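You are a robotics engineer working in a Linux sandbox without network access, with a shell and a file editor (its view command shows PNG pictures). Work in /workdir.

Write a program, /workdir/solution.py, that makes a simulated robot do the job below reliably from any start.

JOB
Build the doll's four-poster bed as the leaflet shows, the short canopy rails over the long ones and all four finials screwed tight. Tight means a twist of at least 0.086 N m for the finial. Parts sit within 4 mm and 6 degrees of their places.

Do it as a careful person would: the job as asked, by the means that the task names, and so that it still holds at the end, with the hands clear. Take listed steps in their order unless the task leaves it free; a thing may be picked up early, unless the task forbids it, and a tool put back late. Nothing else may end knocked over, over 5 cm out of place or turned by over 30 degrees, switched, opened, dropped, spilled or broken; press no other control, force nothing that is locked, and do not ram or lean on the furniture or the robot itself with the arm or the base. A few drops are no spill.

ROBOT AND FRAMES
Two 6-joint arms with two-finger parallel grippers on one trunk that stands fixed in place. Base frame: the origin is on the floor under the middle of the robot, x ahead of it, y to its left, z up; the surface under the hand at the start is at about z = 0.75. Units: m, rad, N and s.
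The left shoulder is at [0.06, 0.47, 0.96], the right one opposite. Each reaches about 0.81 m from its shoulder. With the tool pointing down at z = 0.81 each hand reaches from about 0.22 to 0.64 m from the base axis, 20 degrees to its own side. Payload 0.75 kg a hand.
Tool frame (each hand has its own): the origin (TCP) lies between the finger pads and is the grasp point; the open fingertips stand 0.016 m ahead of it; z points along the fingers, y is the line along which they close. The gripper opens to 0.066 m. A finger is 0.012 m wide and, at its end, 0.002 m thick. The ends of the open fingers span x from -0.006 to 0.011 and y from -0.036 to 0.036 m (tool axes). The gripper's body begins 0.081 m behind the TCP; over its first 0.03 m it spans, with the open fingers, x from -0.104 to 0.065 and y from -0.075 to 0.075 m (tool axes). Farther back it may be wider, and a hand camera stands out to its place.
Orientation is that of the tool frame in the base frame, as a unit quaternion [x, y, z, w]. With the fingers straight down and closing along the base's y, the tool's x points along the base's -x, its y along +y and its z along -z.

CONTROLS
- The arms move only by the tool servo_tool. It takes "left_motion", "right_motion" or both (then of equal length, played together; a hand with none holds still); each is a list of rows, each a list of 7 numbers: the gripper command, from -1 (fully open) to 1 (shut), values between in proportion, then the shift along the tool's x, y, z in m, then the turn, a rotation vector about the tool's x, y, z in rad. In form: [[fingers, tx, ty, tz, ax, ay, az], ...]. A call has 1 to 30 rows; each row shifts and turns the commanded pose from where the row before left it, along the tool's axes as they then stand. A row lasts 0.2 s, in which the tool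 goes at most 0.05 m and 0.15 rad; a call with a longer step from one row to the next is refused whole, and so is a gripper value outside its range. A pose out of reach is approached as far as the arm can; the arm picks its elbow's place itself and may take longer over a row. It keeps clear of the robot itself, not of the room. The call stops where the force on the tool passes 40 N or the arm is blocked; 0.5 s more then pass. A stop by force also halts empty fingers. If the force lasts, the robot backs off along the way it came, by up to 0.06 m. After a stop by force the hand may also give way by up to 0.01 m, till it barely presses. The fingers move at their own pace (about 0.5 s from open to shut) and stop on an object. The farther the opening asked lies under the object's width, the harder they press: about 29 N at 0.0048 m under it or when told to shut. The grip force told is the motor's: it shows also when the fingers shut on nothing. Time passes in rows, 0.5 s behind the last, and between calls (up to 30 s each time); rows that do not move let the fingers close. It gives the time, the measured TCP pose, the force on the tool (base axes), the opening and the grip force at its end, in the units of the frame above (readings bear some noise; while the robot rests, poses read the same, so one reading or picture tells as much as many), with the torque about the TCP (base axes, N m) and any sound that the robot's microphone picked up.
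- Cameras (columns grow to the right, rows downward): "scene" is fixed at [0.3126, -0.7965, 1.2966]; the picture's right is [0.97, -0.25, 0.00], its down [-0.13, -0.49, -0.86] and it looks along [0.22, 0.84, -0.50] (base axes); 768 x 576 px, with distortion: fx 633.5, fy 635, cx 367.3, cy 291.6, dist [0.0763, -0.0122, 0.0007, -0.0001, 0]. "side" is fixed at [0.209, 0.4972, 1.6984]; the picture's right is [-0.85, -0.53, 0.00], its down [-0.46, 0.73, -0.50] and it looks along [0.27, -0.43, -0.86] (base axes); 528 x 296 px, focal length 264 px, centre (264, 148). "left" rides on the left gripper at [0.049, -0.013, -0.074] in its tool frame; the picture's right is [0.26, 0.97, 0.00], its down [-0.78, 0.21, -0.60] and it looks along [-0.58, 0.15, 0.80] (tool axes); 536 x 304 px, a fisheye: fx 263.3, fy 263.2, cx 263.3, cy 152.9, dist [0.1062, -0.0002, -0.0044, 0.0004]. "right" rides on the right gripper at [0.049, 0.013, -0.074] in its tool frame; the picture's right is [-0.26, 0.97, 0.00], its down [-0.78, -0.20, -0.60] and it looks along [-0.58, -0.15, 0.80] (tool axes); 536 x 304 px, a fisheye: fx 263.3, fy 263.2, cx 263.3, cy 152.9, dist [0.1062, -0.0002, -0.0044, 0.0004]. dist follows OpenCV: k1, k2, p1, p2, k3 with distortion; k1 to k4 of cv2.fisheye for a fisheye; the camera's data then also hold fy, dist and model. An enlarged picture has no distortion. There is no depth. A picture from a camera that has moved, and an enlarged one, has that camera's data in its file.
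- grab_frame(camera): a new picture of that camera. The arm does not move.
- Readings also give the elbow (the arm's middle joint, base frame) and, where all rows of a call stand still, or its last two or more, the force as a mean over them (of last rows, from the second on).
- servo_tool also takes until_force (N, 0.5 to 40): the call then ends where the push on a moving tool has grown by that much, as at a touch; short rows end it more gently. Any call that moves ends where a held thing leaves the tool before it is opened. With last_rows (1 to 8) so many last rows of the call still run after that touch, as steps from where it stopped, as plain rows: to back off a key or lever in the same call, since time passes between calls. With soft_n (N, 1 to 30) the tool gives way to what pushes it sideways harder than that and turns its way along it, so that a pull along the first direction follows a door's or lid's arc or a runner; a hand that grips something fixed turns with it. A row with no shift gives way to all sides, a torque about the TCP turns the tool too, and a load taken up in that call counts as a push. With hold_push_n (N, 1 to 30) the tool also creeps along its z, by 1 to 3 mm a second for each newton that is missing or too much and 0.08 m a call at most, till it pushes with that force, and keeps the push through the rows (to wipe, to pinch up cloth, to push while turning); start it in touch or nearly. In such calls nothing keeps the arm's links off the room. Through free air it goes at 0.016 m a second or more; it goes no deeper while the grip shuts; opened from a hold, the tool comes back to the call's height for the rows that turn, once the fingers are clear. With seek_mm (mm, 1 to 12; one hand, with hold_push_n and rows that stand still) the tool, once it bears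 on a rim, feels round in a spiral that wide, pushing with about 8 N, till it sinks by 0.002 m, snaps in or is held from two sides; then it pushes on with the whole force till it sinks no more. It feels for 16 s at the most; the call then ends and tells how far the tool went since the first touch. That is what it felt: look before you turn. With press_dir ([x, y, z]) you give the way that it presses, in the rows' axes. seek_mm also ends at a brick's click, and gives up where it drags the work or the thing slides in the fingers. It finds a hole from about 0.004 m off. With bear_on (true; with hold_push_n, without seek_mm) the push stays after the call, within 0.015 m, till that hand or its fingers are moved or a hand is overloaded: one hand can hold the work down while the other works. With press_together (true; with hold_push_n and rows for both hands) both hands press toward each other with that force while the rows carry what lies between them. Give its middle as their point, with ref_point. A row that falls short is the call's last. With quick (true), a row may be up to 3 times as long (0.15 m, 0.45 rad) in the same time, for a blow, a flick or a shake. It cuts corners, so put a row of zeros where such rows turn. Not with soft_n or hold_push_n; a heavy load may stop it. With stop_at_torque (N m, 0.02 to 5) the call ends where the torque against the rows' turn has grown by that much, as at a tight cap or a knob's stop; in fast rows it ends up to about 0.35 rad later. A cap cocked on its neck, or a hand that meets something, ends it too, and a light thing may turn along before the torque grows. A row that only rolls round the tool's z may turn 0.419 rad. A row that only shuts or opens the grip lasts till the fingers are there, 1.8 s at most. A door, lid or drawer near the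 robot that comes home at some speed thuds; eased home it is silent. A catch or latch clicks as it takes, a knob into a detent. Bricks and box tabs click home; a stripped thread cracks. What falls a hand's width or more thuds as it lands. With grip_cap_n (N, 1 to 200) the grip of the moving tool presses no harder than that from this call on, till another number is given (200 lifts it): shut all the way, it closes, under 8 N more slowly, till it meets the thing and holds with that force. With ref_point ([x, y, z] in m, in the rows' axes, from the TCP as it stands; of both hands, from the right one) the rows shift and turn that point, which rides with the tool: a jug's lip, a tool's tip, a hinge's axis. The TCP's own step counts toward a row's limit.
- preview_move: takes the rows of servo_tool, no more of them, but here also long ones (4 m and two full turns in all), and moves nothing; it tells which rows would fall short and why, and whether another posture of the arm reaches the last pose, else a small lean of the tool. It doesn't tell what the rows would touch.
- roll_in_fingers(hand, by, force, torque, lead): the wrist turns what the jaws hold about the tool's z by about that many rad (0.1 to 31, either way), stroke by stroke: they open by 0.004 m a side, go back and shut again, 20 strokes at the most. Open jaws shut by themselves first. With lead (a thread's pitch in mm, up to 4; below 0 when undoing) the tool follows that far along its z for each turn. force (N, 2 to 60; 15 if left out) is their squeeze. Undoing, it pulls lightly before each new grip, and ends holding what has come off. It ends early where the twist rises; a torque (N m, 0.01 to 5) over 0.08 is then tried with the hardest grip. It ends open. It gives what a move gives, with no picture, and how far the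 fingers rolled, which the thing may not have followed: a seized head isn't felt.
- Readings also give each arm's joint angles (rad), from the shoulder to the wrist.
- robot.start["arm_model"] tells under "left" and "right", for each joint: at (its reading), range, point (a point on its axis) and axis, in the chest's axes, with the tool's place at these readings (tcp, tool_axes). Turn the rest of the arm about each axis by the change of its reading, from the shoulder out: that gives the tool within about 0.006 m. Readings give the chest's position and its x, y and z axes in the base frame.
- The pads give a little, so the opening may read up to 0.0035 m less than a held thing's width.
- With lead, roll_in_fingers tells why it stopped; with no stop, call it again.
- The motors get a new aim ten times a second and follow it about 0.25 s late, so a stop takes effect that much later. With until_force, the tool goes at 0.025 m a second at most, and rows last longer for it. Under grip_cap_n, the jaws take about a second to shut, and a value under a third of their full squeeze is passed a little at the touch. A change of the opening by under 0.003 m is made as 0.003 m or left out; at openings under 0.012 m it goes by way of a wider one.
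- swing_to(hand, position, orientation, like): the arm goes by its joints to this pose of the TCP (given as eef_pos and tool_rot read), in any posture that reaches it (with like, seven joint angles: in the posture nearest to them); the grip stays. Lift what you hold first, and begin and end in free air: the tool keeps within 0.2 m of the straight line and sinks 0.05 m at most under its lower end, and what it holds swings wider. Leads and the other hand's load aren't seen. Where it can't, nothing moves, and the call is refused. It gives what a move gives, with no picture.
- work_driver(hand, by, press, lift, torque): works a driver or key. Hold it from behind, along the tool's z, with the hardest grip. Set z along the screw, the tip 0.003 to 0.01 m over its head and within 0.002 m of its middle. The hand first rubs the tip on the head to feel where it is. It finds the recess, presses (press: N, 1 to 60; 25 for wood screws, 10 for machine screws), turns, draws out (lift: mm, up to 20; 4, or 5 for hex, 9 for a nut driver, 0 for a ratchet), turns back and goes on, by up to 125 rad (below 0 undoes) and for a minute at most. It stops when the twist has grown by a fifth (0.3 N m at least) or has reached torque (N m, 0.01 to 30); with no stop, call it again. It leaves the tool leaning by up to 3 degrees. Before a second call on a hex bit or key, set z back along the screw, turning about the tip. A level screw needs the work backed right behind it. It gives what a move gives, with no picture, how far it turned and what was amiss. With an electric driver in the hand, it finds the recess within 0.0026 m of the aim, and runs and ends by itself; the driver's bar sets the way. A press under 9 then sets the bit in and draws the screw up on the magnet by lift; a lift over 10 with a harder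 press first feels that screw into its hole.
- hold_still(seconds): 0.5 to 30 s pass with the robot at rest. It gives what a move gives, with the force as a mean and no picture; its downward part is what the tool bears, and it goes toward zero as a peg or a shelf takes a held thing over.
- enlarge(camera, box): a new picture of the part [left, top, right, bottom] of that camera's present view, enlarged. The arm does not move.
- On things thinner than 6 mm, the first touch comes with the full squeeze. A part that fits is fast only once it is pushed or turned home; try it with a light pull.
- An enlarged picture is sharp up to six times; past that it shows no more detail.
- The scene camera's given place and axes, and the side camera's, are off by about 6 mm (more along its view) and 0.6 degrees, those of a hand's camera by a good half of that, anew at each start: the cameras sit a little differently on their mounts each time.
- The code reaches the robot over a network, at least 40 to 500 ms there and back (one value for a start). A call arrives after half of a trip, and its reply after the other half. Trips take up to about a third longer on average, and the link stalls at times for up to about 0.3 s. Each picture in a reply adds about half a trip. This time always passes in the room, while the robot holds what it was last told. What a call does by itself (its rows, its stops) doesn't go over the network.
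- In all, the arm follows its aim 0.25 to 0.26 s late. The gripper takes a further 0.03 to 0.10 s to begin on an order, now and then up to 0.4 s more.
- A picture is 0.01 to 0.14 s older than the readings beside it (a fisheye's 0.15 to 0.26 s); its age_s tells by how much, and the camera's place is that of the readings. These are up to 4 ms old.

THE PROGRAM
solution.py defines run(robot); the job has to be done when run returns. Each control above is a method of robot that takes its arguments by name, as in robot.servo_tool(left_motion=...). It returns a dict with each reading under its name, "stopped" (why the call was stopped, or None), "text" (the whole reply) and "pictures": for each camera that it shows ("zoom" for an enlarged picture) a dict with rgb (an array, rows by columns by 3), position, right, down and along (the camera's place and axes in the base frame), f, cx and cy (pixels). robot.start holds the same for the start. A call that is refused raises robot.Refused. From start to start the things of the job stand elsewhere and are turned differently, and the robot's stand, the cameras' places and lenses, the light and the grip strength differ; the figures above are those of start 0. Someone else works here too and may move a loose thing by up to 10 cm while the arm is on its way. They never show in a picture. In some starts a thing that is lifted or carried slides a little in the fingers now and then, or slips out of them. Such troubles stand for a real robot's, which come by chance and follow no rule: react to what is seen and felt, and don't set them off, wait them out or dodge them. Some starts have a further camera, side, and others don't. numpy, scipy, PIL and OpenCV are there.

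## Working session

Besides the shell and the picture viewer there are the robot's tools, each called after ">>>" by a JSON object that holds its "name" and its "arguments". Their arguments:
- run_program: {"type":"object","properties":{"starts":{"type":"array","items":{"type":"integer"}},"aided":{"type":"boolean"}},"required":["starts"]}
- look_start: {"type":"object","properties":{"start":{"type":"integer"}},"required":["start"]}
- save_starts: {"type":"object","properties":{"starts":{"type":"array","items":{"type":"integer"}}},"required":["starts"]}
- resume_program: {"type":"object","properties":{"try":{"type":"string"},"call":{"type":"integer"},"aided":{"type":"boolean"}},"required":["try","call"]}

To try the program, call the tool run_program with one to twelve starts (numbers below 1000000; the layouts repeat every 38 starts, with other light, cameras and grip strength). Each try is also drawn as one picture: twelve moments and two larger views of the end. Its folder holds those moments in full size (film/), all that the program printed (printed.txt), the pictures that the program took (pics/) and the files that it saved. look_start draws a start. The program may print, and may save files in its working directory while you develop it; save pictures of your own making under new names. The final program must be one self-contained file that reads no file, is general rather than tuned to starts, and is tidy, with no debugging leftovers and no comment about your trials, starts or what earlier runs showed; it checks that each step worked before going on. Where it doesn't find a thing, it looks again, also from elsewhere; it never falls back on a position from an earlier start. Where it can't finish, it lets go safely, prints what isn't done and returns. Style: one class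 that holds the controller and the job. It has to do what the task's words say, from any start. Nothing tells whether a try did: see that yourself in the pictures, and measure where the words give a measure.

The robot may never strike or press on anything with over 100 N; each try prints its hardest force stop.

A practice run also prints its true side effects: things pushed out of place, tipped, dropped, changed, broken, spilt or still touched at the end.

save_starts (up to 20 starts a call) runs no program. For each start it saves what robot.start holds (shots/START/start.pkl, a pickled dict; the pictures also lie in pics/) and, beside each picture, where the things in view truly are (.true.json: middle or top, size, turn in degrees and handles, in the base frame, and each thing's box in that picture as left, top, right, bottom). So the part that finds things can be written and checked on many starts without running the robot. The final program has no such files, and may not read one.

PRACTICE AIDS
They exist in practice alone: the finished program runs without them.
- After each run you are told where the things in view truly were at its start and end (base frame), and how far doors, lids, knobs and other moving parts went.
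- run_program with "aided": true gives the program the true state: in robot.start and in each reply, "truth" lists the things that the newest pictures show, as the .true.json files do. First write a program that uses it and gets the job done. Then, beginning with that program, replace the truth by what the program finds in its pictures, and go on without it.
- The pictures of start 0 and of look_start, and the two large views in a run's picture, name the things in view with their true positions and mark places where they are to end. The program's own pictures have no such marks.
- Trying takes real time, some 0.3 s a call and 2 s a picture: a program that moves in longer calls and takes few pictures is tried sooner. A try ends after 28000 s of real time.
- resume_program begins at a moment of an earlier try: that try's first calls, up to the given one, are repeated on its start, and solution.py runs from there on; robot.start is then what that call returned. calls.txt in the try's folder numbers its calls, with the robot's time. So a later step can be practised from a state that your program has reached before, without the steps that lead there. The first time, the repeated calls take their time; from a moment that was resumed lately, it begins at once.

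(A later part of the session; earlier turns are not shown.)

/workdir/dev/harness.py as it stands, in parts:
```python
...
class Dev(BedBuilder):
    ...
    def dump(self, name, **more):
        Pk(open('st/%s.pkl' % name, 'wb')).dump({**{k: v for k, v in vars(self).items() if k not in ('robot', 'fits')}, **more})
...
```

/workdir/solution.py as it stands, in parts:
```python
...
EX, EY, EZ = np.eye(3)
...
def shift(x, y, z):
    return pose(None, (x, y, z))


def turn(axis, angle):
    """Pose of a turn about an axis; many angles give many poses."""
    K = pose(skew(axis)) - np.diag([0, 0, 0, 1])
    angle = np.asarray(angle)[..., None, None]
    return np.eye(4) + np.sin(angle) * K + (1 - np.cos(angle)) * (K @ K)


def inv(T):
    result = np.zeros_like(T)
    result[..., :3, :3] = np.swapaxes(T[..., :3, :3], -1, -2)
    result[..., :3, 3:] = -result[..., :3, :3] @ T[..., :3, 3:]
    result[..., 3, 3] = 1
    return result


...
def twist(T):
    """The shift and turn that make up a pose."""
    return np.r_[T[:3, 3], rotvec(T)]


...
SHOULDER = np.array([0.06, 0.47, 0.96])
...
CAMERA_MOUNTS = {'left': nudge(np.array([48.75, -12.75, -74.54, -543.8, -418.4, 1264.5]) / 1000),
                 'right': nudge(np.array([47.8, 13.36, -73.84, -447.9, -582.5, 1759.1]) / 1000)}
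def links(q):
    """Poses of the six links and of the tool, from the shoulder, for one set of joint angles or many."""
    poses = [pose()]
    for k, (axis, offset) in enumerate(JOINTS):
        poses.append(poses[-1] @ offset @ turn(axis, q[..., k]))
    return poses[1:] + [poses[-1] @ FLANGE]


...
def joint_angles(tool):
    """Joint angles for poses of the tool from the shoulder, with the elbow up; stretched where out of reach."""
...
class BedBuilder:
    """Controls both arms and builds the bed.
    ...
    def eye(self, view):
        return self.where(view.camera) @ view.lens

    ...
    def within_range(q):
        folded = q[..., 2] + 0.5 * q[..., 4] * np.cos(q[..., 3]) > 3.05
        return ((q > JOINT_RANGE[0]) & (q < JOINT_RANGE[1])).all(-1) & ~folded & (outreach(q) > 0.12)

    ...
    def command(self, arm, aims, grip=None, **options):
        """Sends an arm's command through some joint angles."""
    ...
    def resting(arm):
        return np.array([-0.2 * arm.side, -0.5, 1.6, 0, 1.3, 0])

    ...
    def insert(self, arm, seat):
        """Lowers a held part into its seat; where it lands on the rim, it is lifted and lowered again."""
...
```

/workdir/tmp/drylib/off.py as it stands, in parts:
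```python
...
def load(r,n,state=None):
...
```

```bash
cd /workdir && cat src/75_handling.py; cat tools/pm.py; ls runs/045_start224/pics | tail -70 | tr '\n' ' '; cat $(ls runs/045_start224/pics/*.json | tail -1)
```

```text
    # ------------------------------------------------------------ handling parts

    def suspect(self, thing, share=1):
        """Allows for a share of how far a thing may have strayed: in the fingers, on the table or in its seat."""
        arm, about = self.holder(thing), self.where(thing)
        if arm:
            doubt, about = (5, 0.7, 5, 40, 150, 40), self.where(arm.tool)
        elif thing.parent is not self.frame:
            doubt, about = (8, 8, 0, 0, 0, 50) if thing in self.bases else (8, 8, 1, 25, 25, 120), None
        elif thing.place[2, 3] > STUD[2]:
            doubt = (6 if thing.kind is FINIAL else 2, 6, 0.7, 15, 7, 30)
        else:
            doubt = (0.5, 0.5, 0.5) + ((15, 5, 5) if thing.kind is SLAT else (40, 40, 20))
        self.loosen(thing, np.sqrt(share) * np.array(doubt), about)

    def inspect(self, arms, points, things, radius=0.05):
        """Takes pictures round some points and fits some things in them; gives the pictures."""
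        views = []
        for arm, point in itertools.product(arms, np.reshape(points, (-1, 3))):
            x, y, z = apply(inv(self.where(arm.camera)), point)
            if abs(x) < z and -1.2 * z < y < 0.6 * z:
                views.append(self.photograph(arm, point + radius * np.r_[np.eye(3), -np.eye(3)]))
        for thing in things:
            self.track(views, thing)
        return views

    def belied(self, views, things):
        """Whether some pictures speak clearly against the believed poses of some things."""
        qualities = [quality for view in views if (quality := self.agreement([view], things, 40)) is not None]
        return bool(qualities) and np.mean(qualities) < 0.45 and max(qualities) < 0.7

    def set_fingers(self, arm, opening):
        self.command(arm, [arm.aim] * 2, min(opening, WIDEST), grip_cap_n=UNCAPPED)

    def clasp(self, arm, part, number):
        """Brings the fingers round a part, less open and less deep where it is cramped, and shuts them."""
        sort = part.kind
        grip, approach, span = sort.grips[number], sort.approaches[number], sort.spans[number]
        tool = self.where(part) @ approach
        gap = self.room(self.balls(arm, self.reach(arm, tool), span + PLAY), [part])
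        opening = span + np.clip(PLAY + 2 * (gap - MM), PLAY / 2, PLAY)
        gap = self.room(self.balls(arm, self.reach(arm, tool), opening), [part])
        self.glide(arm, tool @ shift(0, 0, -0.03), grip=opening, rest=0)
        self.settle(arm, tool @ shift(0, 0, np.clip(gap, -2.5 * MM, 0)), 1.5 * MM)
        self.set_fingers(arm, 0)
        if not sort.widths[number] - 0.005 < arm.opening < span + 0.004:
            raise RuntimeError(f'the fingers did not get hold of the {sort.name}')
        self.attach(part, arm.tool)
        part.place = part.place @ approach @ inv(grip)
        swing = 1 + (span - sort.widths[number]) / 0.002
        self.loosen(part, np.multiply((1, 1, 1, 30, 30, 30), swing), self.where(arm.tool))
        self.assume(part, arm.tool, inv(grip), (99, 0.4, 99, 25, 999, 25), grip)
        arm.load, self.other(arm).load = part, None

    def release(self, arm):
        """Opens the fingers and draws them back."""
        self.ease(arm)
        self.set_fingers(arm, arm.opening + PLAY + 2 * MM)
        self.glide(arm, self.where(arm.tool) @ BACK)

    def let_go(self, arm, parent):
        part, arm.load = arm.load, None
        self.attach(part, parent)
        self.loosen(part, (1, 1, 1, 15, 15, 15))
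        self.release(arm)

    def pick(self, arm, part, number):
        """Takes a part up; one that turns out to have been moved is left for a new plan."""
        sort = part.kind
        expected = self.where(part) @ sort.approaches[number]
        start = self.reach(arm, expected @ BACK)
        self.travel(arm, start, WIDEST if self.clearance(arm, start, WIDEST) > 0.006 else sort.spans[number] + PLAY)
        self.loosen(part, (1, 1, 0.3, 3, 3, 10))
        if self.belied(self.inspect([arm], expected[:3, 3], [part]), [part]):
            raise RuntimeError(f'the {sort.name} is not where it was')
        if differ(expected, self.where(part) @ sort.approaches[number], 0.012, 0.2):
            return self.loosen(part, (3, 3, 1, 10, 10, 30))
        bottom = self.corners(part)[:, 2].min()
        self.clasp(arm, part, number)
        rise = bottom - self.corners(part)[:, 2].min() + sort.entry + HOVER + 0.008
        self.glide(arm, shift(0, 0, rise) @ self.where(arm.tool), pace=0.006)
        self.inspect([arm], self.where(arm.tool)[:3, 3], [part])

    def gauge_load(self, arm):
        """Sees how a part lies in the fingers, also if it has swung far; tells whether it can be made out."""
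        part, pads = arm.load, shift(3 * MM, 0, 0.01)
        views = self.inspect([arm], self.where(arm.tool)[:3, 3], [part], 0.08)
        quality, before = self.agreement(views, [part]) or 0, self.snapshot()
        outcomes = [(max(quality + 0.15, 0.7), before)]
        for swing in np.linspace(-1.7, 1.7, 18) if quality < 0.7 else ():
            part.place = pads @ turn(EY, swing) @ inv(pads) @ part.place
            self.suspect(part)
            self.track(views, part)
            outcomes.append((self.agreement(views, [part], 40) or 0, self.snapshot()))
            self.restore(before)
        self.restore(max(outcomes, key=lambda outcome: outcome[0])[1])
        return not self.belied(views, [part])

    def carry(self, arm, place):
        """Takes a held part to a pose; one that juts out is watched on the way, since it could swing down."""
        part = arm.load
        juts = np.hypot(*(apply(self.where(part), part.kind.model.middle) - self.where(arm.tool)[:3, 3])[:2]) > 0.04
        for _ in range(4):
            grip = inv(part.place)
            path = self.clear_path(arm, self.reach(arm, place @ grip), arm.opening)
            for leg in np.array_split(path, len(path) // 2) if juts and len(path) > 3 else [path]:
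                self.drive(arm, leg)
                unseen = juts and not self.gauge_load(arm)
                if unseen or differ(grip, inv(part.place), 0.01, 0.1):
                    break
            else:
                return
            touched = self.clearance(arm, leg, arm.opening).min() < 0
            if unseen or touched or not self.within_range(self.reach(arm, place @ inv(part.place))):
                break
        raise RuntimeError(f'the {part.kind.name} has slid in the fingers')

    def hand_over(self, giver, taker, part, number, place):
        """Passes a part to the other hand; one that has turned so that the hands would meet is left for a new plan."""
        grip, width = part.kind.grips[number], part.kind.widths[number]
        self.carry(giver, place)
        start = self.reach(taker, self.where(part) @ grip @ BACK)
        self.travel(taker, start, WIDEST if self.clearance(taker, start, WIDEST) > 0.008 else width + 2 * PLAY)
        if self.belied(self.inspect([taker], (self.where(part) @ grip)[:3, 3], [part]), [part]):
            raise RuntimeError(f'the {part.kind.name} has slid in the fingers')
        if self.leeway(part, [(giver, self.where(giver.tool)), (taker, self.where(part) @ grip)]) < 0.004:
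            return self.rest([taker])
        self.clasp(taker, part, number)
        self.release(giver)
        self.inspect([giver, taker], apply(self.where(part), part.kind.model.middle), [part], 0.07)
        self.glide(giver, self.where(giver.tool) @ BACK, pace=0.025, rest=0)

    def set_down(self, arm, place):
        part = arm.load
        self.rest([self.other(arm)])
        self.carry(arm, shift(0, 0, HOVER) @ place)
        self.inspect([arm], self.where(arm.tool)[:3, 3], [*self.trays, part])
        self.glide(arm, shift(0, 0, -MM) @ place @ inv(part.place), pace=0.004, free=False)
        self.let_go(arm, None)
        self.assume(part, None, place, (3, 3, 0.4, 99, 99, 999), inv(pose(place[:3, :3])))

    def put_aside(self, arm):
        """Lays what a hand holds down on a free spot."""
        for _ in range(5):
            way = self.aside(arm.load, arm, self.present_grip(arm))
            if way and np.isfinite(way.cost):
                return self.set_down(arm, way.place)
        raise RuntimeError(f'there is no room to put the {arm.load.kind.name} down')

    def shove(self, part):
        """Pushes a part that no hand can take a little way with the shut fingertips; it has to be found again."""
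        way = min(self.pushes(part), key=lambda way: way.cost, default=None)
        if way:
            self.travel(way.arm, self.reach(way.arm, way.start @ BACK), MM)
            self.settle(way.arm, way.start, 1.5 * MM)
            self.lose(part)
            self.glide(way.arm, way.end, pace=0.004, free=False)
            self.glide(way.arm, way.end @ BACK)

    def fetch(self, parts, seats):
        """Gets one of some parts into a hand so that it can go into a seat; gives the arm and that seat."""
        for moves in range(8):
            plan = min((self.plan(part, seats, 3 * moves) for part in list(filter(self.holder, parts)) or parts),
                       key=lambda plan: plan.cost + COVERED * (self.crowding(plan.part, 0.006) > 0))
            if not np.isfinite(plan.cost):
                continue
            if not plan.arm.load:
                self.pick(plan.arm, plan.part, plan.given)
            elif hasattr(plan, 'seat'):
                return plan.arm, plan.seat
            elif plan.taker:
                self.hand_over(plan.arm, plan.taker, plan.part, plan.taken, plan.place)
            else:
                self.set_down(plan.arm, plan.place)
        if self.holder(plan.part):
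            self.put_aside(plan.arm)
        elif not np.isfinite(plan.cost):
            self.shove(plan.part)
        raise RuntimeError(f'no grip brings the {plan.part.kind.name} to its place')
# pm.py run.start t0 t1 cols width : montage of the program's pictures between two robot times
import sys,glob,re,os,cv2
sys.path.insert(0,'/workdir/tools'); from mont import mont
r,s=sys.argv[1].split('.'); d='/workdir/runs/%03d_start%s'%(int(r),s)
fs=sorted(glob.glob(d+'/pics/*zoom.png'),key=lambda f:int(re.findall(r'(\d+)_zoom',f)[0]))
calls=[l.split() for l in open(d+'/calls.txt') if 'enlarge' in l]; ims=[]
for f,c in zip(fs,calls):
    if float(sys.argv[2])<=float(c[1])<=float(sys.argv[3]):
        im=cv2.imread(f); cv2.putText(im,'#%s %ss'%(c[0],c[1]),(5,28),0,1,(0,255,255),2); ims.append(im)
print(len(ims)); mont(ims[::int(sys.argv[6]) if len(sys.argv)>6 else 1],'/workdir/tmp/a.png',int(sys.argv[4]),int(sys.argv[5]))
770_zoom.json 770_zoom.png 771_zoom.json 771_zoom.png 773_zoom.json 773_zoom.png 774_zoom.json 774_zoom.png 778_zoom.json 778_zoom.png 779_zoom.json 779_zoom.png 786_zoom.json 786_zoom.png 788_zoom.json 788_zoom.png 790_zoom.json 790_zoom.png 792_zoom.json 792_zoom.png 794_zoom.json 794_zoom.png 800_zoom.json 800_zoom.png 802_zoom.json 802_zoom.png 804_zoom.json 804_zoom.png 806_zoom.json 806_zoom.png 808_zoom.json 808_zoom.png 814_zoom.json 814_zoom.png 816_zoom.json 816_zoom.png 818_zoom.json 818_zoom.png 820_zoom.json 820_zoom.png 823_zoom.json 823_zoom.png 825_zoom.json 825_zoom.png 831_zoom.json 831_zoom.png 833_zoom.json 833_zoom.png 835_zoom.json 835_zoom.png 837_zoom.json 837_zoom.png 839_zoom.json 839_zoom.png 841_zoom.json 841_zoom.png 843_zoom.json 843_zoom.png 845_zoom.json 845_zoom.png 850_zoom.json 850_zoom.png 852_zoom.json 852_zoom.png 854_zoom.json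 854_zoom.png 856_zoom.json 856_zoom.png 858_zoom.json 858_zoom.png {"position": [0.3342, -0.3135, 1.0107], "right": [0.2071, 0.9781, -0.0181], "down": [0.9509, -0.1969, 0.2387], "along": [0.2299, -0.0667, -0.9709], "f": 993.0, "cx": 265.1, "cy": 701.8, "age_s": 0.251}
```

```bash
cd /workdir && python tools/pm.py 45.224 1400 1606 6 260
```

```text
35
```

View /workdir/tmp/a.png

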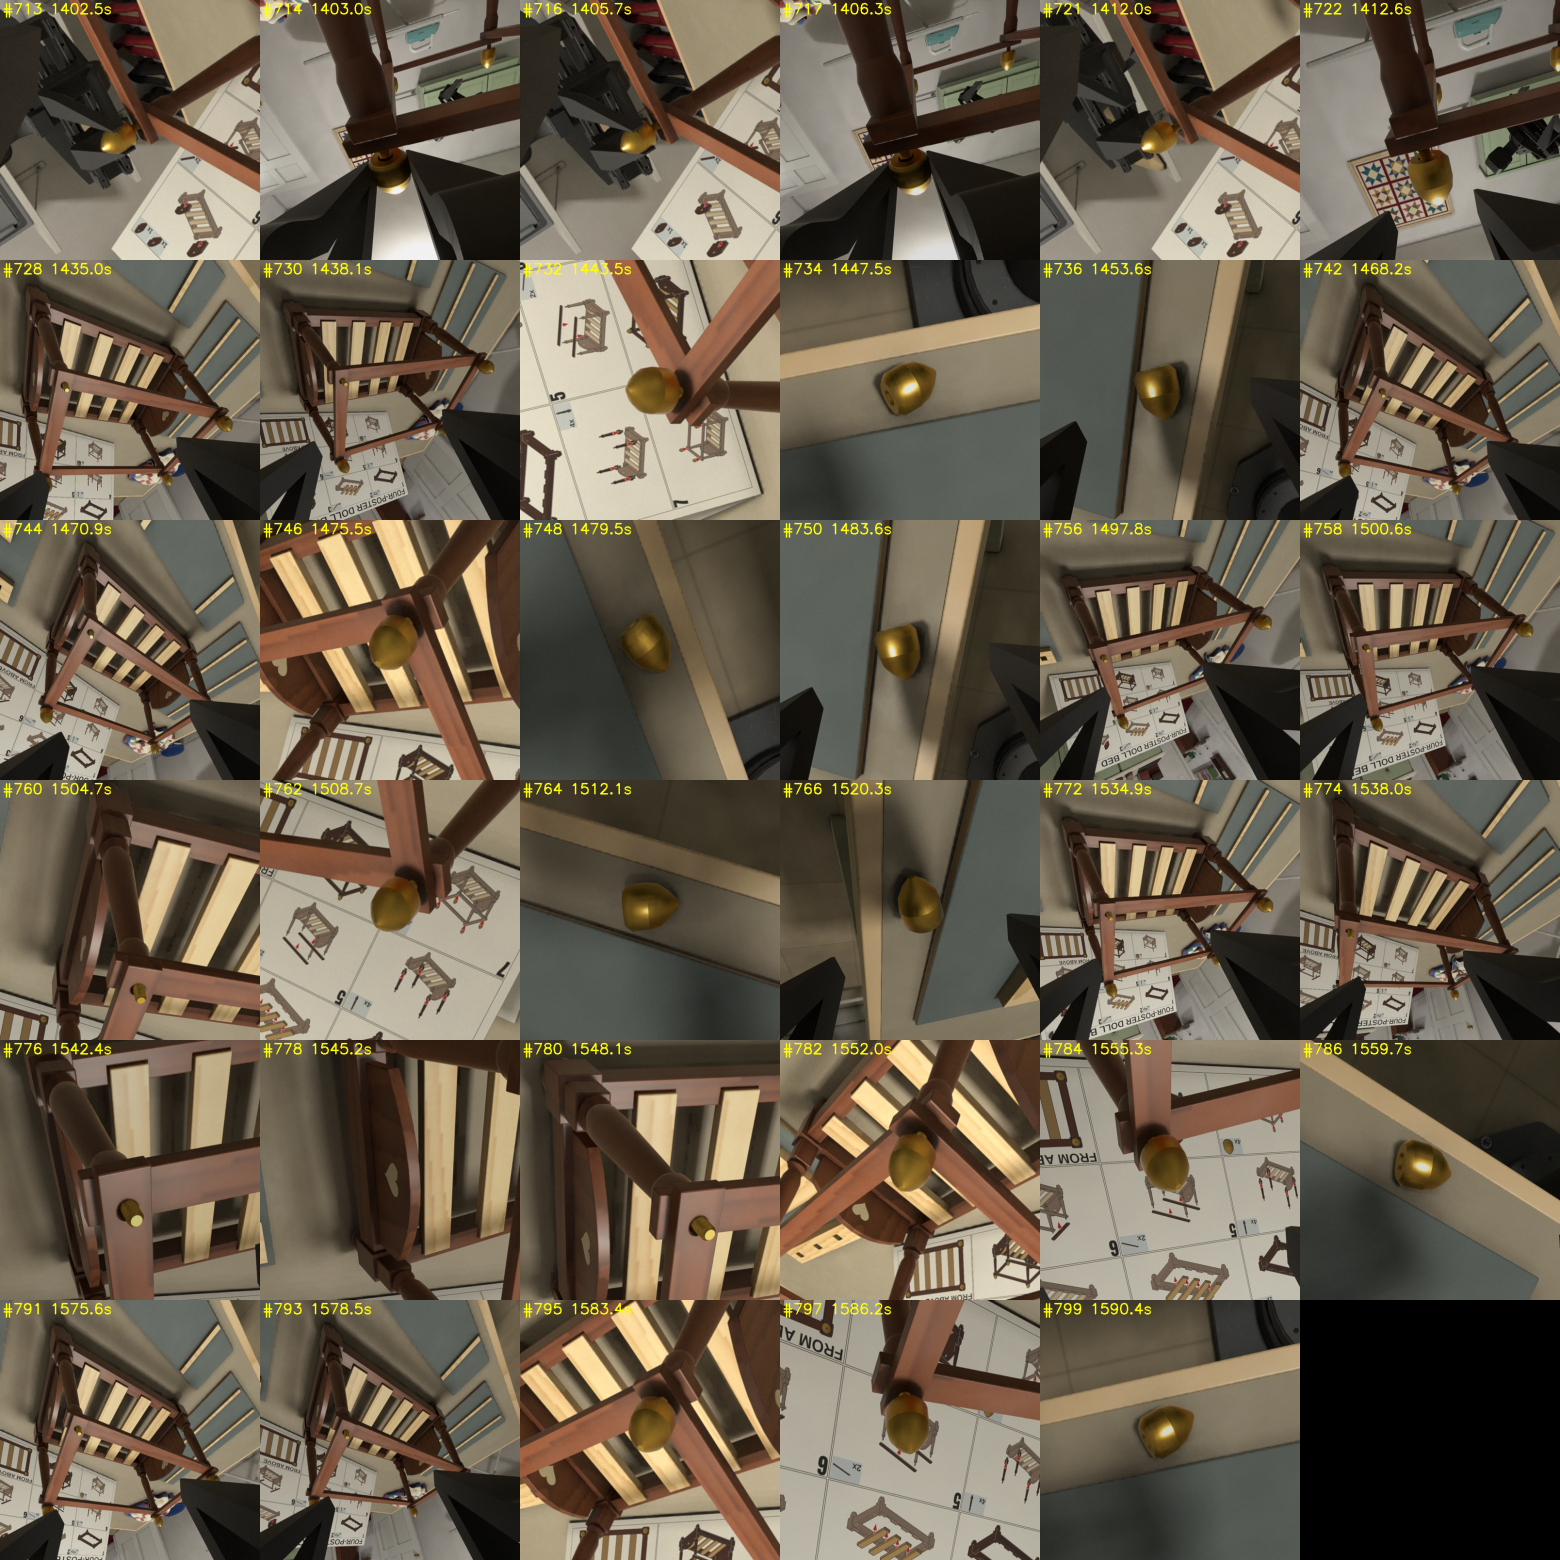

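```bash
cd /workdir && cat > tmp/poses224.py <<'E'
import sys,glob,re,json,numpy as np
sys.path.insert(0,'/workdir')
from solution import *
d='/workdir/runs/045_start224'
fs=sorted(glob.glob(d+'/pics/*zoom.json'),key=lambda f:int(re.findall(r'(\d+)_zoom',f)[0]))
calls=[l.split() for l in open(d+'/calls.txt') if 'enlarge' in l]
for f,c in zip(fs,calls):
    if float(c[1])>1380:
        j=json.load(open(f)); C=np.eye(4); C[:3,:3]=np.array([j['right'],j['down'],j['along']]).T; C[:3,3]=j['position']
        out=[]
        for nm,s in (('left',1),('right',-1)):
            T=C@inv(CAMERA_MOUNTS[nm]); q=joint_angles(inv(shift(*SHOULDER*(1,s,1)))@T)
            out.append('%s %s z%s q%s'%(nm[0],(T[:3,3]*1e3).round().astype(int),T[:3,2].round(2),q.round(2)))
        print(c[0],c[1],f.split('/')[-1][:3],out[1] if C[1,3]<0 else out[0])
E
python tmp/poses224.py; cat src/90_run.py; sed -n 1,80p src/30_belief.py
```

```text
704 1389.9 761 l [ 397  215 1075] z[ 0.11 -0.82 -0.57] q[-0.28 -0.07  1.89 -1.02  1.09  0.54]
705 1390.5 762 r [ 612 -172 1014] z[-0.07  1.    0.06] q[ 0.17  0.99  0.83  1.65  1.48 -1.81]
708 1395.3 765 l [ 397  215 1075] z[ 0.11 -0.82 -0.57] q[-0.28 -0.07  1.89 -1.02  1.09  0.54]
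709 1395.9 766 r [ 611 -172  999] z[-0.06  1.    0.08] q[ 0.17  1.    0.87  1.68  1.48 -1.88]
713 1402.5 770 l [ 397  215 1075] z[ 0.11 -0.82 -0.57] q[-0.28 -0.07  1.89 -1.02  1.09  0.54]
714 1403.0 771 r [ 611 -171  997] z[-0.05  1.    0.08] q[ 0.18  1.    0.88  1.68  1.48 -1.9 ]
716 1405.7 773 l [ 397  215 1075] z[ 0.11 -0.82 -0.57] q[-0.28 -0.07  1.89 -1.02  1.09  0.54]
717 1406.3 774 r [ 611 -171  997] z[-0.06  1.    0.08] q[ 0.18  1.    0.87  1.68  1.48 -1.89]
721 1412.0 778 l [ 397  215 1075] z[ 0.11 -0.82 -0.57] q[-0.28 -0.07  1.89 -1.02  1.09  0.54]
722 1412.6 779 r [ 614 -216  996] z[-0.06  1.    0.08] q[ 0.1   0.99  0.9   1.66  1.56 -1.91]
728 1435.0 786 r [ 396 -207 1141] z[ 0.26  0.51 -0.82] q[ 0.52 -0.1   1.54  0.34  1.19 -0.22]
730 1438.1 788 r [ 388 -236 1137] z[ 0.26  0.6  -0.76] q[ 0.39 -0.19  1.69  0.52  1.15 -0.15]
732 1443.5 790 l [ 516  198 1079] z[ 0.41 -0.64 -0.65] q[-0.37  0.15  1.56 -0.69  0.8  -0.66]
734 1447.5 792 r [ 353 -340  926] z[-0.38  0.15 -0.91] q[0.26 0.19 1.85 0.25 1.45 0.12]
736 1453.6 794 r [ 260 -303  802] z[ 0.3  -0.31 -0.9 ] q[ 1.02  0.2   2.42 -0.66  0.76 -0.34]
742 1468.2 800 r [ 362 -223 1160] z[ 0.31  0.48 -0.82] q[ 0.56 -0.23  1.61  0.26  1.21 -0.37]
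744 1470.9 802 r [ 382 -202 1172] z[ 0.28  0.44 -0.86] q[ 0.6  -0.09  1.39  0.21  1.34 -0.4 ]
746 1475.5 804 l [ 355  212 1155] z[ 0.2  -0.51 -0.83] q[-0.55 -0.18  1.57 -0.36  1.29 -0.02]
748 1479.5 806 r [ 342 -266  955] z[-0.29 -0.26 -0.92] q[ 0.64  0.28  1.61 -0.03  1.65 -0.81]
750 1483.6 808 r [ 261 -301  806] z[ 0.3 -0.3 -0.9] q[ 1.02  0.19  2.41 -0.65  0.76 -0.35]
756 1497.8 814 r [ 392 -170 1091] z[ 0.34  0.52 -0.79] q[ 0.64 -0.1   1.72  0.27  0.9   0.22]
758 1500.6 816 r [ 391 -187 1113] z[ 0.3   0.53 -0.79] q[ 0.58 -0.12  1.66  0.33  1.02  0.07]
760 1504.7 818 r [ 364 -230 1109] z[ 0.27  0.25 -0.93] q[ 0.65 -0.15  1.62  0.04  1.29  0.04]
762 1508.7 820 l [ 512  198 1116] z[ 0.33 -0.52 -0.79] q[-0.41  0.21  1.25 -0.39  1.13 -0.12]
764 1512.1 823 r [ 300 -268  931] z[-0.13 -0.23 -0.96] q[ 0.75  0.11  1.9  -0.08  1.38  0.29]
766 1520.3 825 r [ 264 -306  809] z[ 0.3  -0.29 -0.91] q[ 1.    0.17  2.43 -0.65  0.75  2.77]
772 1534.9 831 r [ 383 -194 1103] z[ 0.33  0.53 -0.78] q[ 0.58 -0.17  1.76  0.34  0.95 -0.02]
774 1538.0 833 r [ 377 -157 1071] z[ 0.43  0.46 -0.77] q[ 0.76 -0.12  1.83  0.05  0.76  0.01]
776 1542.4 835 r [ 444 -192 1041] z[ 0.22  0.33 -0.92] q[0.56 0.14 1.51 0.19 1.12 0.25]
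778 1545.2 837 r [ 485 -278 1050] z[ 0.1   0.47 -0.88] q[ 0.24  0.2   1.43  0.47  1.3  -0.1 ]
780 1548.1 839 r [ 419 -247 1086] z[ 0.08  0.38 -0.92] q[0.41 0.05 1.48 0.32 1.39 0.01]
782 1552.0 841 l [ 379  194 1119] z[ 0.18 -0.56 -0.81] q[-0.53 -0.11  1.62 -0.44  1.16  0.49]
784 1555.3 843 r [ 566 -203 1095] z[ 0.44  0.42 -0.79] q[0.41 0.35 1.12 0.24 1.06 0.1 ]
786 1559.7 845 r [ 364 -308  876] z[-0.52 -0.   -0.86] q[ 0.38  0.45  1.68  0.19  1.53 -0.44]
791 1575.6 850 r [ 384 -206 1138] z[ 0.3   0.5  -0.81] q[ 0.55 -0.15  1.61  0.31  1.13 -0.33]
793 1578.5 852 r [ 393 -198 1105] z[ 0.32  0.52 -0.79] q[ 0.56 -0.14  1.72  0.34  0.99 -0.43]
795 1583.4 854 l [ 357  205 1157] z[ 0.2  -0.47 -0.86] q[-0.59 -0.15  1.51 -0.3   1.33  0.12]
797 1586.2 856 r [ 510 -212 1129] z[ 0.53  0.33 -0.78] q[ 0.51  0.12  1.34  0.04  1.01 -0.12]
799 1590.4 858 r [ 350 -319  923] z[-0.38  0.06 -0.92] q[0.36 0.22 1.81 0.2  1.46 0.26]


def run(robot):
    BedBuilder(robot).build()


class BedBuilder:
    """Controls both arms and builds the bed.

    All poses hang in one tree (arms, cameras, trays, parts) and share one covariance, so that each
    picture corrects the arms' own errors as well as the places of the things that it shows.
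    """

    def __init__(self, robot):
        self.robot = robot
        self.random = np.random.default_rng(0)
        self.nodes, self.things, self.covariance = [], [], np.zeros((0, 0))
        self.arms = [self.add_arm('left', 1), self.add_arm('right', -1)]
        self.frame, *self.trays = self.bases = [self.add_thing(sort, None, pose(), 0) for sort in [FRAME] + TRAYS]
        for tray in self.trays:
            for sort, place in tray.kind.contents:
                self.add_thing(sort, tray, place, (1, 1, 0.5, 10, 10, 10))
        self.finials = [self.add_thing(FINIAL, None, pose(), 0) for _ in CORNERS]
        self.keep_outs = [self.add_node(None, pose(), 0, kind=ROBOT_STAND),
                          self.add_node(self.trays[2], shift(-0.306, 0.062, 0), 0, kind=LEAFLET)]
        self.hidden, self.tight, self.shunned, self.surveyed, self.checked = [], [], [], False, False
        self.read(robot.start)

    # ------------------------------------------------------------ what is believed

    def add_node(self, parent, place, doubt, **more):
        """A pose in its parent's axes; doubts are given in mm and mrad."""
        number = len(self.nodes)
        node = Record(number=number, parent=parent, place=place, screws=np.eye(6),
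                      states=slice(6 * number, 6 * number + 6), **more)
        self.covariance = block_diag(self.covariance, np.diag((np.ones(6) * doubt / 1000) ** 2))
        self.nodes.append(node)
        return node

    def add_arm(self, name, side):
        shoulder = SHOULDER * (1, side, 1)
        base = self.add_node(None, shift(*shoulder), (6, 6, 1.5, 7, 7, 1))
        joints = self.add_node(base, pose(), (18, 10, 8, 50, 30, 35))
        tool = self.add_node(joints, pose(), 0)
        camera = self.add_node(tool, CAMERA_MOUNTS[name], (3.5, 3, 5, 5, 5, 4))
        lens = {key: self.robot.start['pictures'][name][key] for key in ('f', 'cx', 'cy', 'dist')}
        lens['size'] = self.robot.start['pictures'][name]['rgb'].shape[1::-1]
        return Record(name=name, side=side, shoulder=shoulder, signs=np.array([-side, 1, 1, -side, 1, -side]),
                      base=base, joints=joints, tool=tool, camera=camera, lens=lens,
                      offsets=np.zeros(6), q=np.zeros(6), aim=None, opening=WIDEST, grip=WIDEST, load=None)

    def add_thing(self, sort, parent, place, doubt):
        self.things.append(self.add_node(parent, place, doubt, kind=sort))
        return self.things[-1]

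    def other(self, arm):
        return self.arms[arm is self.arms[0]]

    def where(self, node):
        return pose() if node is None else self.where(node.parent) @ node.place

    def family(self, thing):
        return [thing] + [other for other in self.things if other.parent is thing]

    def sensitivity(self, node):
        """How a node's pose in the base frame changes with all the states."""
        if node is None:
            return np.zeros((6, len(self.covariance)))
        rates = self.sensitivity(node.parent)
        rates[:, node.states] = adjoint(self.where(node)) @ node.screws
        return rates

    def relation(self, node, reference):
        """How a node's pose against another changes with all the states, in the node's own axes."""
        return adjoint(inv(self.where(node))) @ (self.sensitivity(node) - self.sensitivity(reference))

    def attach(self, node, parent):
        change = np.eye(len(self.covariance))
        change[node.states] = self.relation(node, parent)
        self.covariance = change @ self.covariance @ change.T
        node.place, node.parent = inv(self.where(parent)) @ self.where(node), parent

    def looseness(self, node, doubt, about=None):
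        """The covariance of a node that may have moved about a pose (else about its middle, in base axes)."""
```

```bash
cd /workdir && ls dev tools; grep -n "ROBOT_STAND" -A4 src/20_models.py; grep -l preview_move dev/* tools/* 2>/dev/null; grep -rh "out of reach" runs/*/printed.txt | cut -c1-300 | sort | uniq -c | sort -rn | head -20; cat tools/mk.sh; grep -n "def read" -A25 src/30_belief.py
```

```text
dev:
cfg.json
drop.py
fin1.py
fin2.py
fin3.py
fin4.py
fin5.py
harness.py
job.py
peek.py
rec.py
survey.py
swing.py
tq.py

tools:
ba.py
band.py
bashow.sh
calls.py
dims.py
drops.sh
dry.py
ed.py
fit0.py
frm.py
kin.py
lay.py
lg.sh
lib.py
mk.sh
mkrec.sh
mont.py
mot.py
off.py
ov.sh
plot.py
pm.py
replay.py
step.sh
summ.py
tight.py
tr.py
135:ROBOT_STAND = kind('stand', shape(blocks(OTHER, [slab(-100, 0, 580, 1400, 0, 835), slab(-200, 0, 400, 500, 835, 1800)]
136-                                         + [slab(20, y, 290, 220, 835, 990) for y in (-470, 470)])))
137-LEAFLET = kind('leaflet', shape(plate(OTHER, [(140, 0), (340, 0), (295, 280), (280, 280)], 500)))
138-
139-# The leaflet's steps, as (kind, seat). The frame's x points to the foot end, its y away from the robot.
dev/peek.py
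      9 Setback while trying to fit a finial: the right arm fell short: out of reach
      6     raise RuntimeError(f'the {arm.name} arm fell short: {reply["stopped"] or "out of reach"}')
      5 Setback while trying to recover: the left arm fell short: out of reach
      2 RuntimeError: the left arm fell short: out of reach
      1 left hand out of reach, approached as far as the arm can: row 4 (row 4: the arm would meet the other arm; short by 0.004 m and 0.0 rad)
      1 Setback while trying to withdraw: the left arm fell short: out of reach
      1 Setback while trying to tighten a finial: the finial has moved out of reach
      1 Setback while trying to fit a slat: the right arm fell short: out of reach
      1 Setback while trying to fit a long rail: the left arm fell short: out of reach
#!/bin/sh
# tools/mk.sh [dev/script.py]  -> solution.py (final if no script)
cd /workdir
if [ -n "$1" ]; then cat $(ls src/*.py | grep -v 90_run) dev/harness.py "$@" > solution.py; else cat src/*.py > solution.py; fi
cat $(ls src/*.py | grep -v 90_run) dev/harness.py > tools/lib.py
python3 -m py_compile solution.py && wc -l solution.py
128:    def read(self, reply):
129-        """Takes in the readings of a reply; the tool's pose refines the coarser joint angles."""
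130-        for arm in self.arms:
131-            q = np.delete(reply[f'{arm.name}_joint angles'], 2) * arm.signs
132-            tool = pose(Rotation.from_quat(reply[f'{arm.name}_tool_rot']).as_matrix(),
133-                        reply[f'{arm.name}_eef_pos'] - arm.shoulder)
134-            rates, miss = screws(q) / READING_NOISE[:, None], twist(inv(links(q)[-1]) @ tool) / READING_NOISE
135-            q += np.linalg.solve(rates.T @ rates + np.eye(6) / 0.0006 ** 2, rates.T @ miss)
136-            fresh = min(1, np.abs(q - arm.q).max() / 0.1)
137-            if fresh > 0.02:
138-                kept = np.sqrt(1 - fresh)
139-                self.covariance[arm.tool.states] *= kept
140-                self.covariance[:, arm.tool.states] *= kept
141-                self.covariance[arm.tool.states, arm.tool.states] += fresh * np.diag(POSTURE_NOISE ** 2)
142-                arm.tool.place = nudge(kept * twist(arm.tool.place))
143-            arm.q, arm.opening = q, reply[f'{arm.name}_opening']
144-            if arm.aim is None:
145-                arm.aim = q + RESTING_LEAD
146-            self.pose_joints(arm)
147-        return reply
```

```bash
cd /workdir && cat dev/peek.py; cat dev/harness.py | head -60; grep -l "out of reach" runs/*/printed.txt
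cat > dev/probe.py <<'E'


def run(robot):
    import pickle
    b = BedBuilder(robot)
    arm = b.arms[1]
    b.command(b.arms[0], [b.resting(b.arms[0])]*2)
    b.command(arm, [np.array([0.6,0.0,1.8,0,1.2,0])]*2)
    def ask(q):
        path = np.linspace(arm.aim, q, 7)
        tools = links(path)[-1]
        rows = [[-1.0, *twist(s)] for s in inv(tools[:-1]) @ tools[1:]]
        r = robot.preview_move(right_motion=rows)
        return r['text']
    q0 = np.array([1.02,0.2,2.42,-0.66,0.76,-0.34])
    for d in (0,0.01,0.02,0.03,0.04,0.05):
        q = joint_angles(links(q0)[-1] @ shift(0,0,d))
        print(d, q.round(2), ask(q))
    rng = np.random.default_rng(1)
    out = []
    while len(out) < 260:
        T = turn(EZ, rng.uniform(0,6.3)) @ turn(EY, np.pi - rng.uniform(0,1.2)) @ turn(EZ, rng.uniform(0,6.3))
        T[:3,3] = rng.uniform((0.22,-0.55,0.755),(0.40,-0.15,0.86))
        q = joint_angles(inv(shift(*arm.shoulder)) @ T)
        if not b.within_range(q) or q[2] < 2.1: continue
        out.append((q, ask(q)))
    pickle.dump(out, open('probe.pkl','wb'))
E
cat $(ls src/*.py | grep -v 90_run) dev/probe.py > solution.py && python -m py_compile solution.py
```

```text
def run(robot):
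    np.set_printoptions(precision=3)
    print(robot.start['text'])
    r = robot.start
    for name, side in (('left', 1), ('right', -1)):
        q = np.delete(r[name + '_joint angles'], 2) * np.array([-side, 1, 1, -side, 1, -side]); print(name, q)
    R = Rotation.from_quat(r['left_tool_rot']).as_matrix()
    for d in ((0, 0, 1), (0, 0, -1), (-1, 0, 0), (0, 1, 0)):
        print(d, robot.preview_move(left_motion=[[1, *(R.T @ d * 0.006).tolist(), 0, 0, 0]] * 6)['text'][:500])


# ================================================================ development harness
import pickle, time, io, os, sys, traceback
cv2.setNumThreads(1)
try:
    import threadpoolctl; threadpoolctl.threadpool_limits(1)
except Exception: pass
np.set_printoptions(precision=1, suppress=True, linewidth=200)
KINDS = {k.name: k for k in [FRAME, POST, FINIAL, HEADBOARD, FOOTBOARD, SLAT, LONG_RAIL, SHORT_RAIL, ROBOT_STAND, LEAFLET] + TRAYS}
class Pk(pickle.Pickler):
    def persistent_id(self, o):
        if isinstance(o, Record) and KINDS.get(getattr(o, 'name', None)) is o: return o.name
class Un(pickle.Unpickler):
    def persistent_load(self, n): return KINDS[n]
class Spy:
    def __init__(s, robot): s.r = robot; s.start = robot.start; s.Refused = robot.Refused; s.n = 0; s.truth = {}; s.f = open('replies.pkl', 'wb'); s.last = robot.start
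    def __getattr__(s, name):
        def call(**k):
            r = getattr(s.r, name)(**k); s.n += 1; s.last = r
            pickle.dump((s.n, name, k, {a: b for a, b in r.items() if a not in ('pictures', 'truth', 'text')} | {'truth': [(t['name'], t['centre'], t['yaw'], t['tilt']) for t in r.get('truth') or []] if name == 'enlarge' else None}), s.f); s.f.flush()
            if r.get('truth'): s.truth = r['truth']
            pass
            for l in r['text'].split('\n'):
                if not l.startswith(('left_', 'right_', 'chest', 'clock', 'stops so far')) and 'joints allow' not in l and name != 'enlarge': print('#%d' % s.n, 'TEXT', l[:300], file=open('log.txt', 'a'))
            return r
        return call
def desc(k, n):
    g = k.grips[n]; p = apply(g, [.003, 0, 0]) * 1e3; return '(%d,%d,%d t%d w%d)' % (*p.round(), round(np.degrees(np.arccos(-g[2, 2]))), k.spans[n] * 1e3)
class Dev(BedBuilder):
    def __init__(self, robot, state=None):
        os.makedirs('st', exist_ok=True); os.makedirs('ov', exist_ok=True)
        if state is None: super().__init__(Spy(robot))
        else:
            self.__dict__.update(Un(open(state, 'rb')).load()); self.__dict__.pop('floor', 0); self.__dict__.setdefault('shunned', []); self.bases = [self.frame] + self.trays
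            if robot is not None: self.robot = Spy(robot); self.read(robot.start)
            else: self.robot = Record(n=0, truth={})
    def dump(self, name, **more):
        Pk(open('st/%s.pkl' % name, 'wb')).dump({**{k: v for k, v in vars(self).items() if k not in ('robot', 'fits')}, **more})
    def say(self, *a): print('#%d' % self.robot.n, *a, flush=True, file=open('log.txt', 'a') if isinstance(self.robot, Spy) else sys.stdout)
    def develop(self, arm, picture):
        if isinstance(self.robot, Spy): self.dump('v%04d' % self.robot.n, shot=(arm.name, {**picture, 'rgb': cv2.imencode('.jpg', picture['rgb'], [cv2.IMWRITE_JPEG_QUALITY, 97, cv2.IMWRITE_JPEG_SAMPLING_FACTOR, cv2.IMWRITE_JPEG_SAMPLING_FACTOR_444])[1]}))
        view = super().develop(arm, picture); view.n = self.robot.n; view.arm = arm
        view.canvas = cv2.resize(picture['rgb'][..., ::-1], None, fx=2, fy=2, interpolation=cv2.INTER_CUBIC)
        m = cv2.resize((view.arm_depth < 5).astype(np.uint8), view.canvas.shape[1::-1], interpolation=cv2.INTER_NEAREST)
        cv2.drawContours(view.canvas, cv2.findContours(m, cv2.RETR_LIST, cv2.CHAIN_APPROX_NONE)[0], -1, (255, 0, 255), 1)
        cv2.imwrite('ov/%04d.jpg' % view.n, view.canvas)
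        return view
    def match(self, view, thing, *a):
        fit = super().match(view, thing, *a)
        if fit: fit.view, fit.thing = view, thing; self.__dict__.setdefault('fits', []).append(fit); del self.fits[:-40]
        return fit
    def paint(self, fit, used, tell=True):
        if getattr(self, 'quiet', False): return
        for u, w in zip(fit.marks.pixel, fit.matched):
            c = ((0, 255, 0) if w > 0.3 else (255, 255, 0)) if used else (0, 0, 255)
            cv2.circle(fit.view.canvas, tuple(np.rint(((u + 0.5) * 2 - 0.5) * 4).astype(int)), 6, c, -1, cv2.LINE_AA, 2)
        cv2.imwrite('ov/%04d.jpg' % fit.view.n, fit.view.canvas)
        mid = adjoint(shift(*-fit.thing.kind.model.middle)) @ fit.step
        if tell: self.say('   see' if used else '   REJ', fit.view.arm.name[0], fit.thing.kind.name, fit.thing.number, 'n%d q%.2f s%.1f' % (len(fit.matched), fit.quality, fit.surprise), mid * 1e3)
runs/012_start5/printed.txt
runs/014_start0/printed.txt
runs/015_start0/printed.txt
runs/019_start0/printed.txt
runs/020_start0/printed.txt
runs/021_start0/printed.txt
runs/029_start52/printed.txt
runs/029_start53/printed.txt
runs/031_start87/printed.txt
runs/033_start21/printed.txt
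runs/035_start21/printed.txt
runs/036_start58/printed.txt
runs/042_start200/printed.txt
runs/045_start224/printed.txt
```

>>> {"name": "resume_program", "arguments": {"try": "045_start224", "call": 1}}

```text
start 224: the program crashed; ended at 3 s after 0 calls; force stops 0; side effects: none; picture: runs/046_start224/film.png
truly, at the start (base frame, m): doll bed frame middle [0.511, -0.029, 0.78], turned -84.0 degrees; bed slat middle [0.325, 0.264, 0.771], turned -89.0 degrees; bed slat middle [0.383, 0.265, 0.771], turned -89.0 degrees; bed slat middle [0.441, 0.266, 0.771], turned -89.0 degrees; bed slat middle [0.499, 0.267, 0.771], turned -89.0 degrees; doll bed headboard middle [0.45, -0.31, 0.811], turned -90.0 degrees; doll bed footboard middle [0.45, -0.4, 0.793], turned -90.0 degrees; bedpost middle [0.585, -0.271, 0.853], turned -90.0 degrees; bedpost middle [0.585, -0.327, 0.853], turned -90.0 degrees; bedpost middle [0.585, -0.383, 0.853], turned -90.0 degrees; bedpost middle [0.585, -0.439, 0.853], turned -90.0 degrees; long canopy rail middle [0.3, -0.04, 0.77], turned -91.0 degrees; short canopy rail middle [0.555, 0.268, 0.77], turned -89.0 degrees; long canopy rail middle [0.352, -0.04, 0.77], turned -91.0 degrees; short canopy rail middle [0.609, 0.269, 0.77], turned -89.0 degrees; finial middle [0.365, -0.283, 0.768], turned 22.0 degrees
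truly, at the end (base frame, m): doll bed frame middle [0.511, -0.029, 0.78], turned -84.0 degrees; bed slat middle [0.325, 0.264, 0.771], turned -89.0 degrees; bed slat middle [0.383, 0.265, 0.771], turned -89.0 degrees; bed slat middle [0.441, 0.266, 0.771], turned -89.0 degrees; bed slat middle [0.499, 0.267, 0.771], turned -89.0 degrees; doll bed headboard middle [0.45, -0.31, 0.811], turned -90.0 degrees; doll bed footboard middle [0.45, -0.4, 0.793], turned -90.0 degrees; bedpost middle [0.585, -0.271, 0.853], turned -90.0 degrees; bedpost middle [0.585, -0.327, 0.853], turned -90.0 degrees; bedpost middle [0.585, -0.383, 0.853], turned -90.0 degrees; bedpost middle [0.585, -0.439, 0.853], turned -90.0 degrees; long canopy rail middle [0.3, -0.04, 0.77], turned -91.0 degrees; short canopy rail middle [0.555, 0.268, 0.77], turned -89.0 degrees; long canopy rail middle [0.352, -0.04, 0.77], turned -91.0 degrees; short canopy rail middle [0.609, 0.269, 0.77], turned -89.0 degrees; finial middle [0.365, -0.283, 0.768], turned 22.0 degrees
Traceback (most recent call last):
  File "solution.py", line 2171, in run
    b = BedBuilder(robot)
  File "solution.py", line 697, in __init__
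    self.arms = [self.add_arm('left', 1), self.add_arm('right', -1)]
                 ~~~~~~~~~~~~^^^^^^^^^^^
  File "solution.py", line 725, in add_arm
    lens = {key: self.robot.start['pictures'][name][key] for key in ('f', 'cx', 'cy', 'dist')}
                 ~~~~~~~~~~~~~~~~~~~~~~~~~~~~^^^^^^
KeyError: 'left'
```

```bash
cd /workdir && sed -i "s|    b = BedBuilder(robot)|    robot.start['pictures'] = {n: dict(f=263,cx=263,cy=152,dist=[0.1,0,0,0],rgb=np.zeros((304,536,3))) for n in ('left','right')}\n    b = BedBuilder(robot)|" dev/probe.py && cat $(ls src/*.py | grep -v 90_run) dev/probe.py > solution.py && python -m py_compile solution.py; cat runs/042_start200/printed.txt runs/036_start58/printed.txt | cut -c1-200 | head -30
```

```text
Setback while trying to fit a post: the post does not go into its place
Setback while trying to fit a post: the right arm fell short: stopped in row 9 (right hand): the force on the tool passed its limit at 40 N (the readings are from after the stop); the commanded pose i
Setback while trying to tighten a finial: the finial has moved out of reach
Setback while trying to fit a finial: the right arm fell short: out of reach
```

>>> {"name": "resume_program", "arguments": {"try": "045_start224", "call": 1}}

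```text
start 224: the program ran to its end; ended at 104 s after 268 calls; force stops 0; side effects: none; picture: runs/047_start224/film.png
truly, at the start (base frame, m): doll bed frame middle [0.511, -0.029, 0.78], turned -84.0 degrees; bed slat middle [0.325, 0.264, 0.771], turned -89.0 degrees; bed slat middle [0.383, 0.265, 0.771], turned -89.0 degrees; bed slat middle [0.441, 0.266, 0.771], turned -89.0 degrees; bed slat middle [0.499, 0.267, 0.771], turned -89.0 degrees; doll bed headboard middle [0.45, -0.31, 0.811], turned -90.0 degrees; doll bed footboard middle [0.45, -0.4, 0.793], turned -90.0 degrees; bedpost middle [0.585, -0.271, 0.853], turned -90.0 degrees; bedpost middle [0.585, -0.327, 0.853], turned -90.0 degrees; bedpost middle [0.585, -0.383, 0.853], turned -90.0 degrees; bedpost middle [0.585, -0.439, 0.853], turned -90.0 degrees; long canopy rail middle [0.3, -0.04, 0.77], turned -91.0 degrees; short canopy rail middle [0.555, 0.268, 0.77], turned -89.0 degrees; long canopy rail middle [0.352, -0.04, 0.77], turned -91.0 degrees; short canopy rail middle [0.609, 0.269, 0.77], turned -89.0 degrees; finial middle [0.365, -0.283, 0.768], turned 22.0 degrees
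truly, at the end (base frame, m): doll bed frame middle [0.511, -0.029, 0.78], turned -84.0 degrees; bed slat middle [0.325, 0.264, 0.771], turned -89.0 degrees; bed slat middle [0.383, 0.265, 0.771], turned -89.0 degrees; bed slat middle [0.441, 0.266, 0.771], turned -89.0 degrees; bed slat middle [0.499, 0.267, 0.771], turned -89.0 degrees; doll bed headboard middle [0.45, -0.31, 0.811], turned -90.0 degrees; doll bed footboard middle [0.45, -0.4, 0.793], turned -90.0 degrees; bedpost middle [0.585, -0.271, 0.853], turned -90.0 degrees; bedpost middle [0.585, -0.327, 0.853], turned -90.0 degrees; bedpost middle [0.585, -0.383, 0.853], turned -90.0 degrees; bedpost middle [0.585, -0.439, 0.853], turned -90.0 degrees; long canopy rail middle [0.3, -0.04, 0.77], turned -91.0 degrees; short canopy rail middle [0.555, 0.268, 0.77], turned -89.0 degrees; long canopy rail middle [0.352, -0.04, 0.77], turned -91.0 degrees; short canopy rail middle [0.609, 0.269, 0.77], turned -89.0 degrees; finial middle [0.365, -0.283, 0.768], turned 22.0 degrees
0 [ 1.02  0.2   2.42 -0.66  0.76 -0.34] every row is in reach
0.01 [ 1.    0.23  2.43 -0.69  0.73 -0.32] every row is in reach
0.02 [ 0.99  0.26  2.43 -0.73  0.69 -0.29] right hand would fall short: row 6 (row 6: the arm would meet the robot's body; short by 0.009 m and 0.07 rad; no clear posture reaches the last pose from here; it does with the tool turned by [-0.209, 0.105, -0.105] rad about the base axes)
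0.03 [ 0.97  0.29  2.43 -0.77  0.66 -0.26] right hand would fall short: row 6 (row 6: the arm would meet the robot's body; short by 0.011 m and 0.07 rad; no clear posture reaches the last pose from here; it does with the tool turned by [-0.209, 0.105, -0.105] rad about the base axes)
0.04 [ 0.96  0.33  2.44 -0.81  0.63 -0.22] right hand would fall short: row 6 (row 6: the arm would meet the robot's body; short by 0.011 m and 0.07 rad; no clear posture reaches the last pose from here; it does with the tool turned by [-0.209, 0.105, -0.105] rad about the base axes)
0.05 [ 0.94  0.36  2.44 -0.85  0.61 -0.19] right hand would fall short: row 6 (row 6: the arm would meet the robot's body; short by 0.012 m and 0.07 rad; no clear posture reaches the last pose from here; it does with the tool turned by [-0.209, 0.105, -0.105] rad about the base axes)
```

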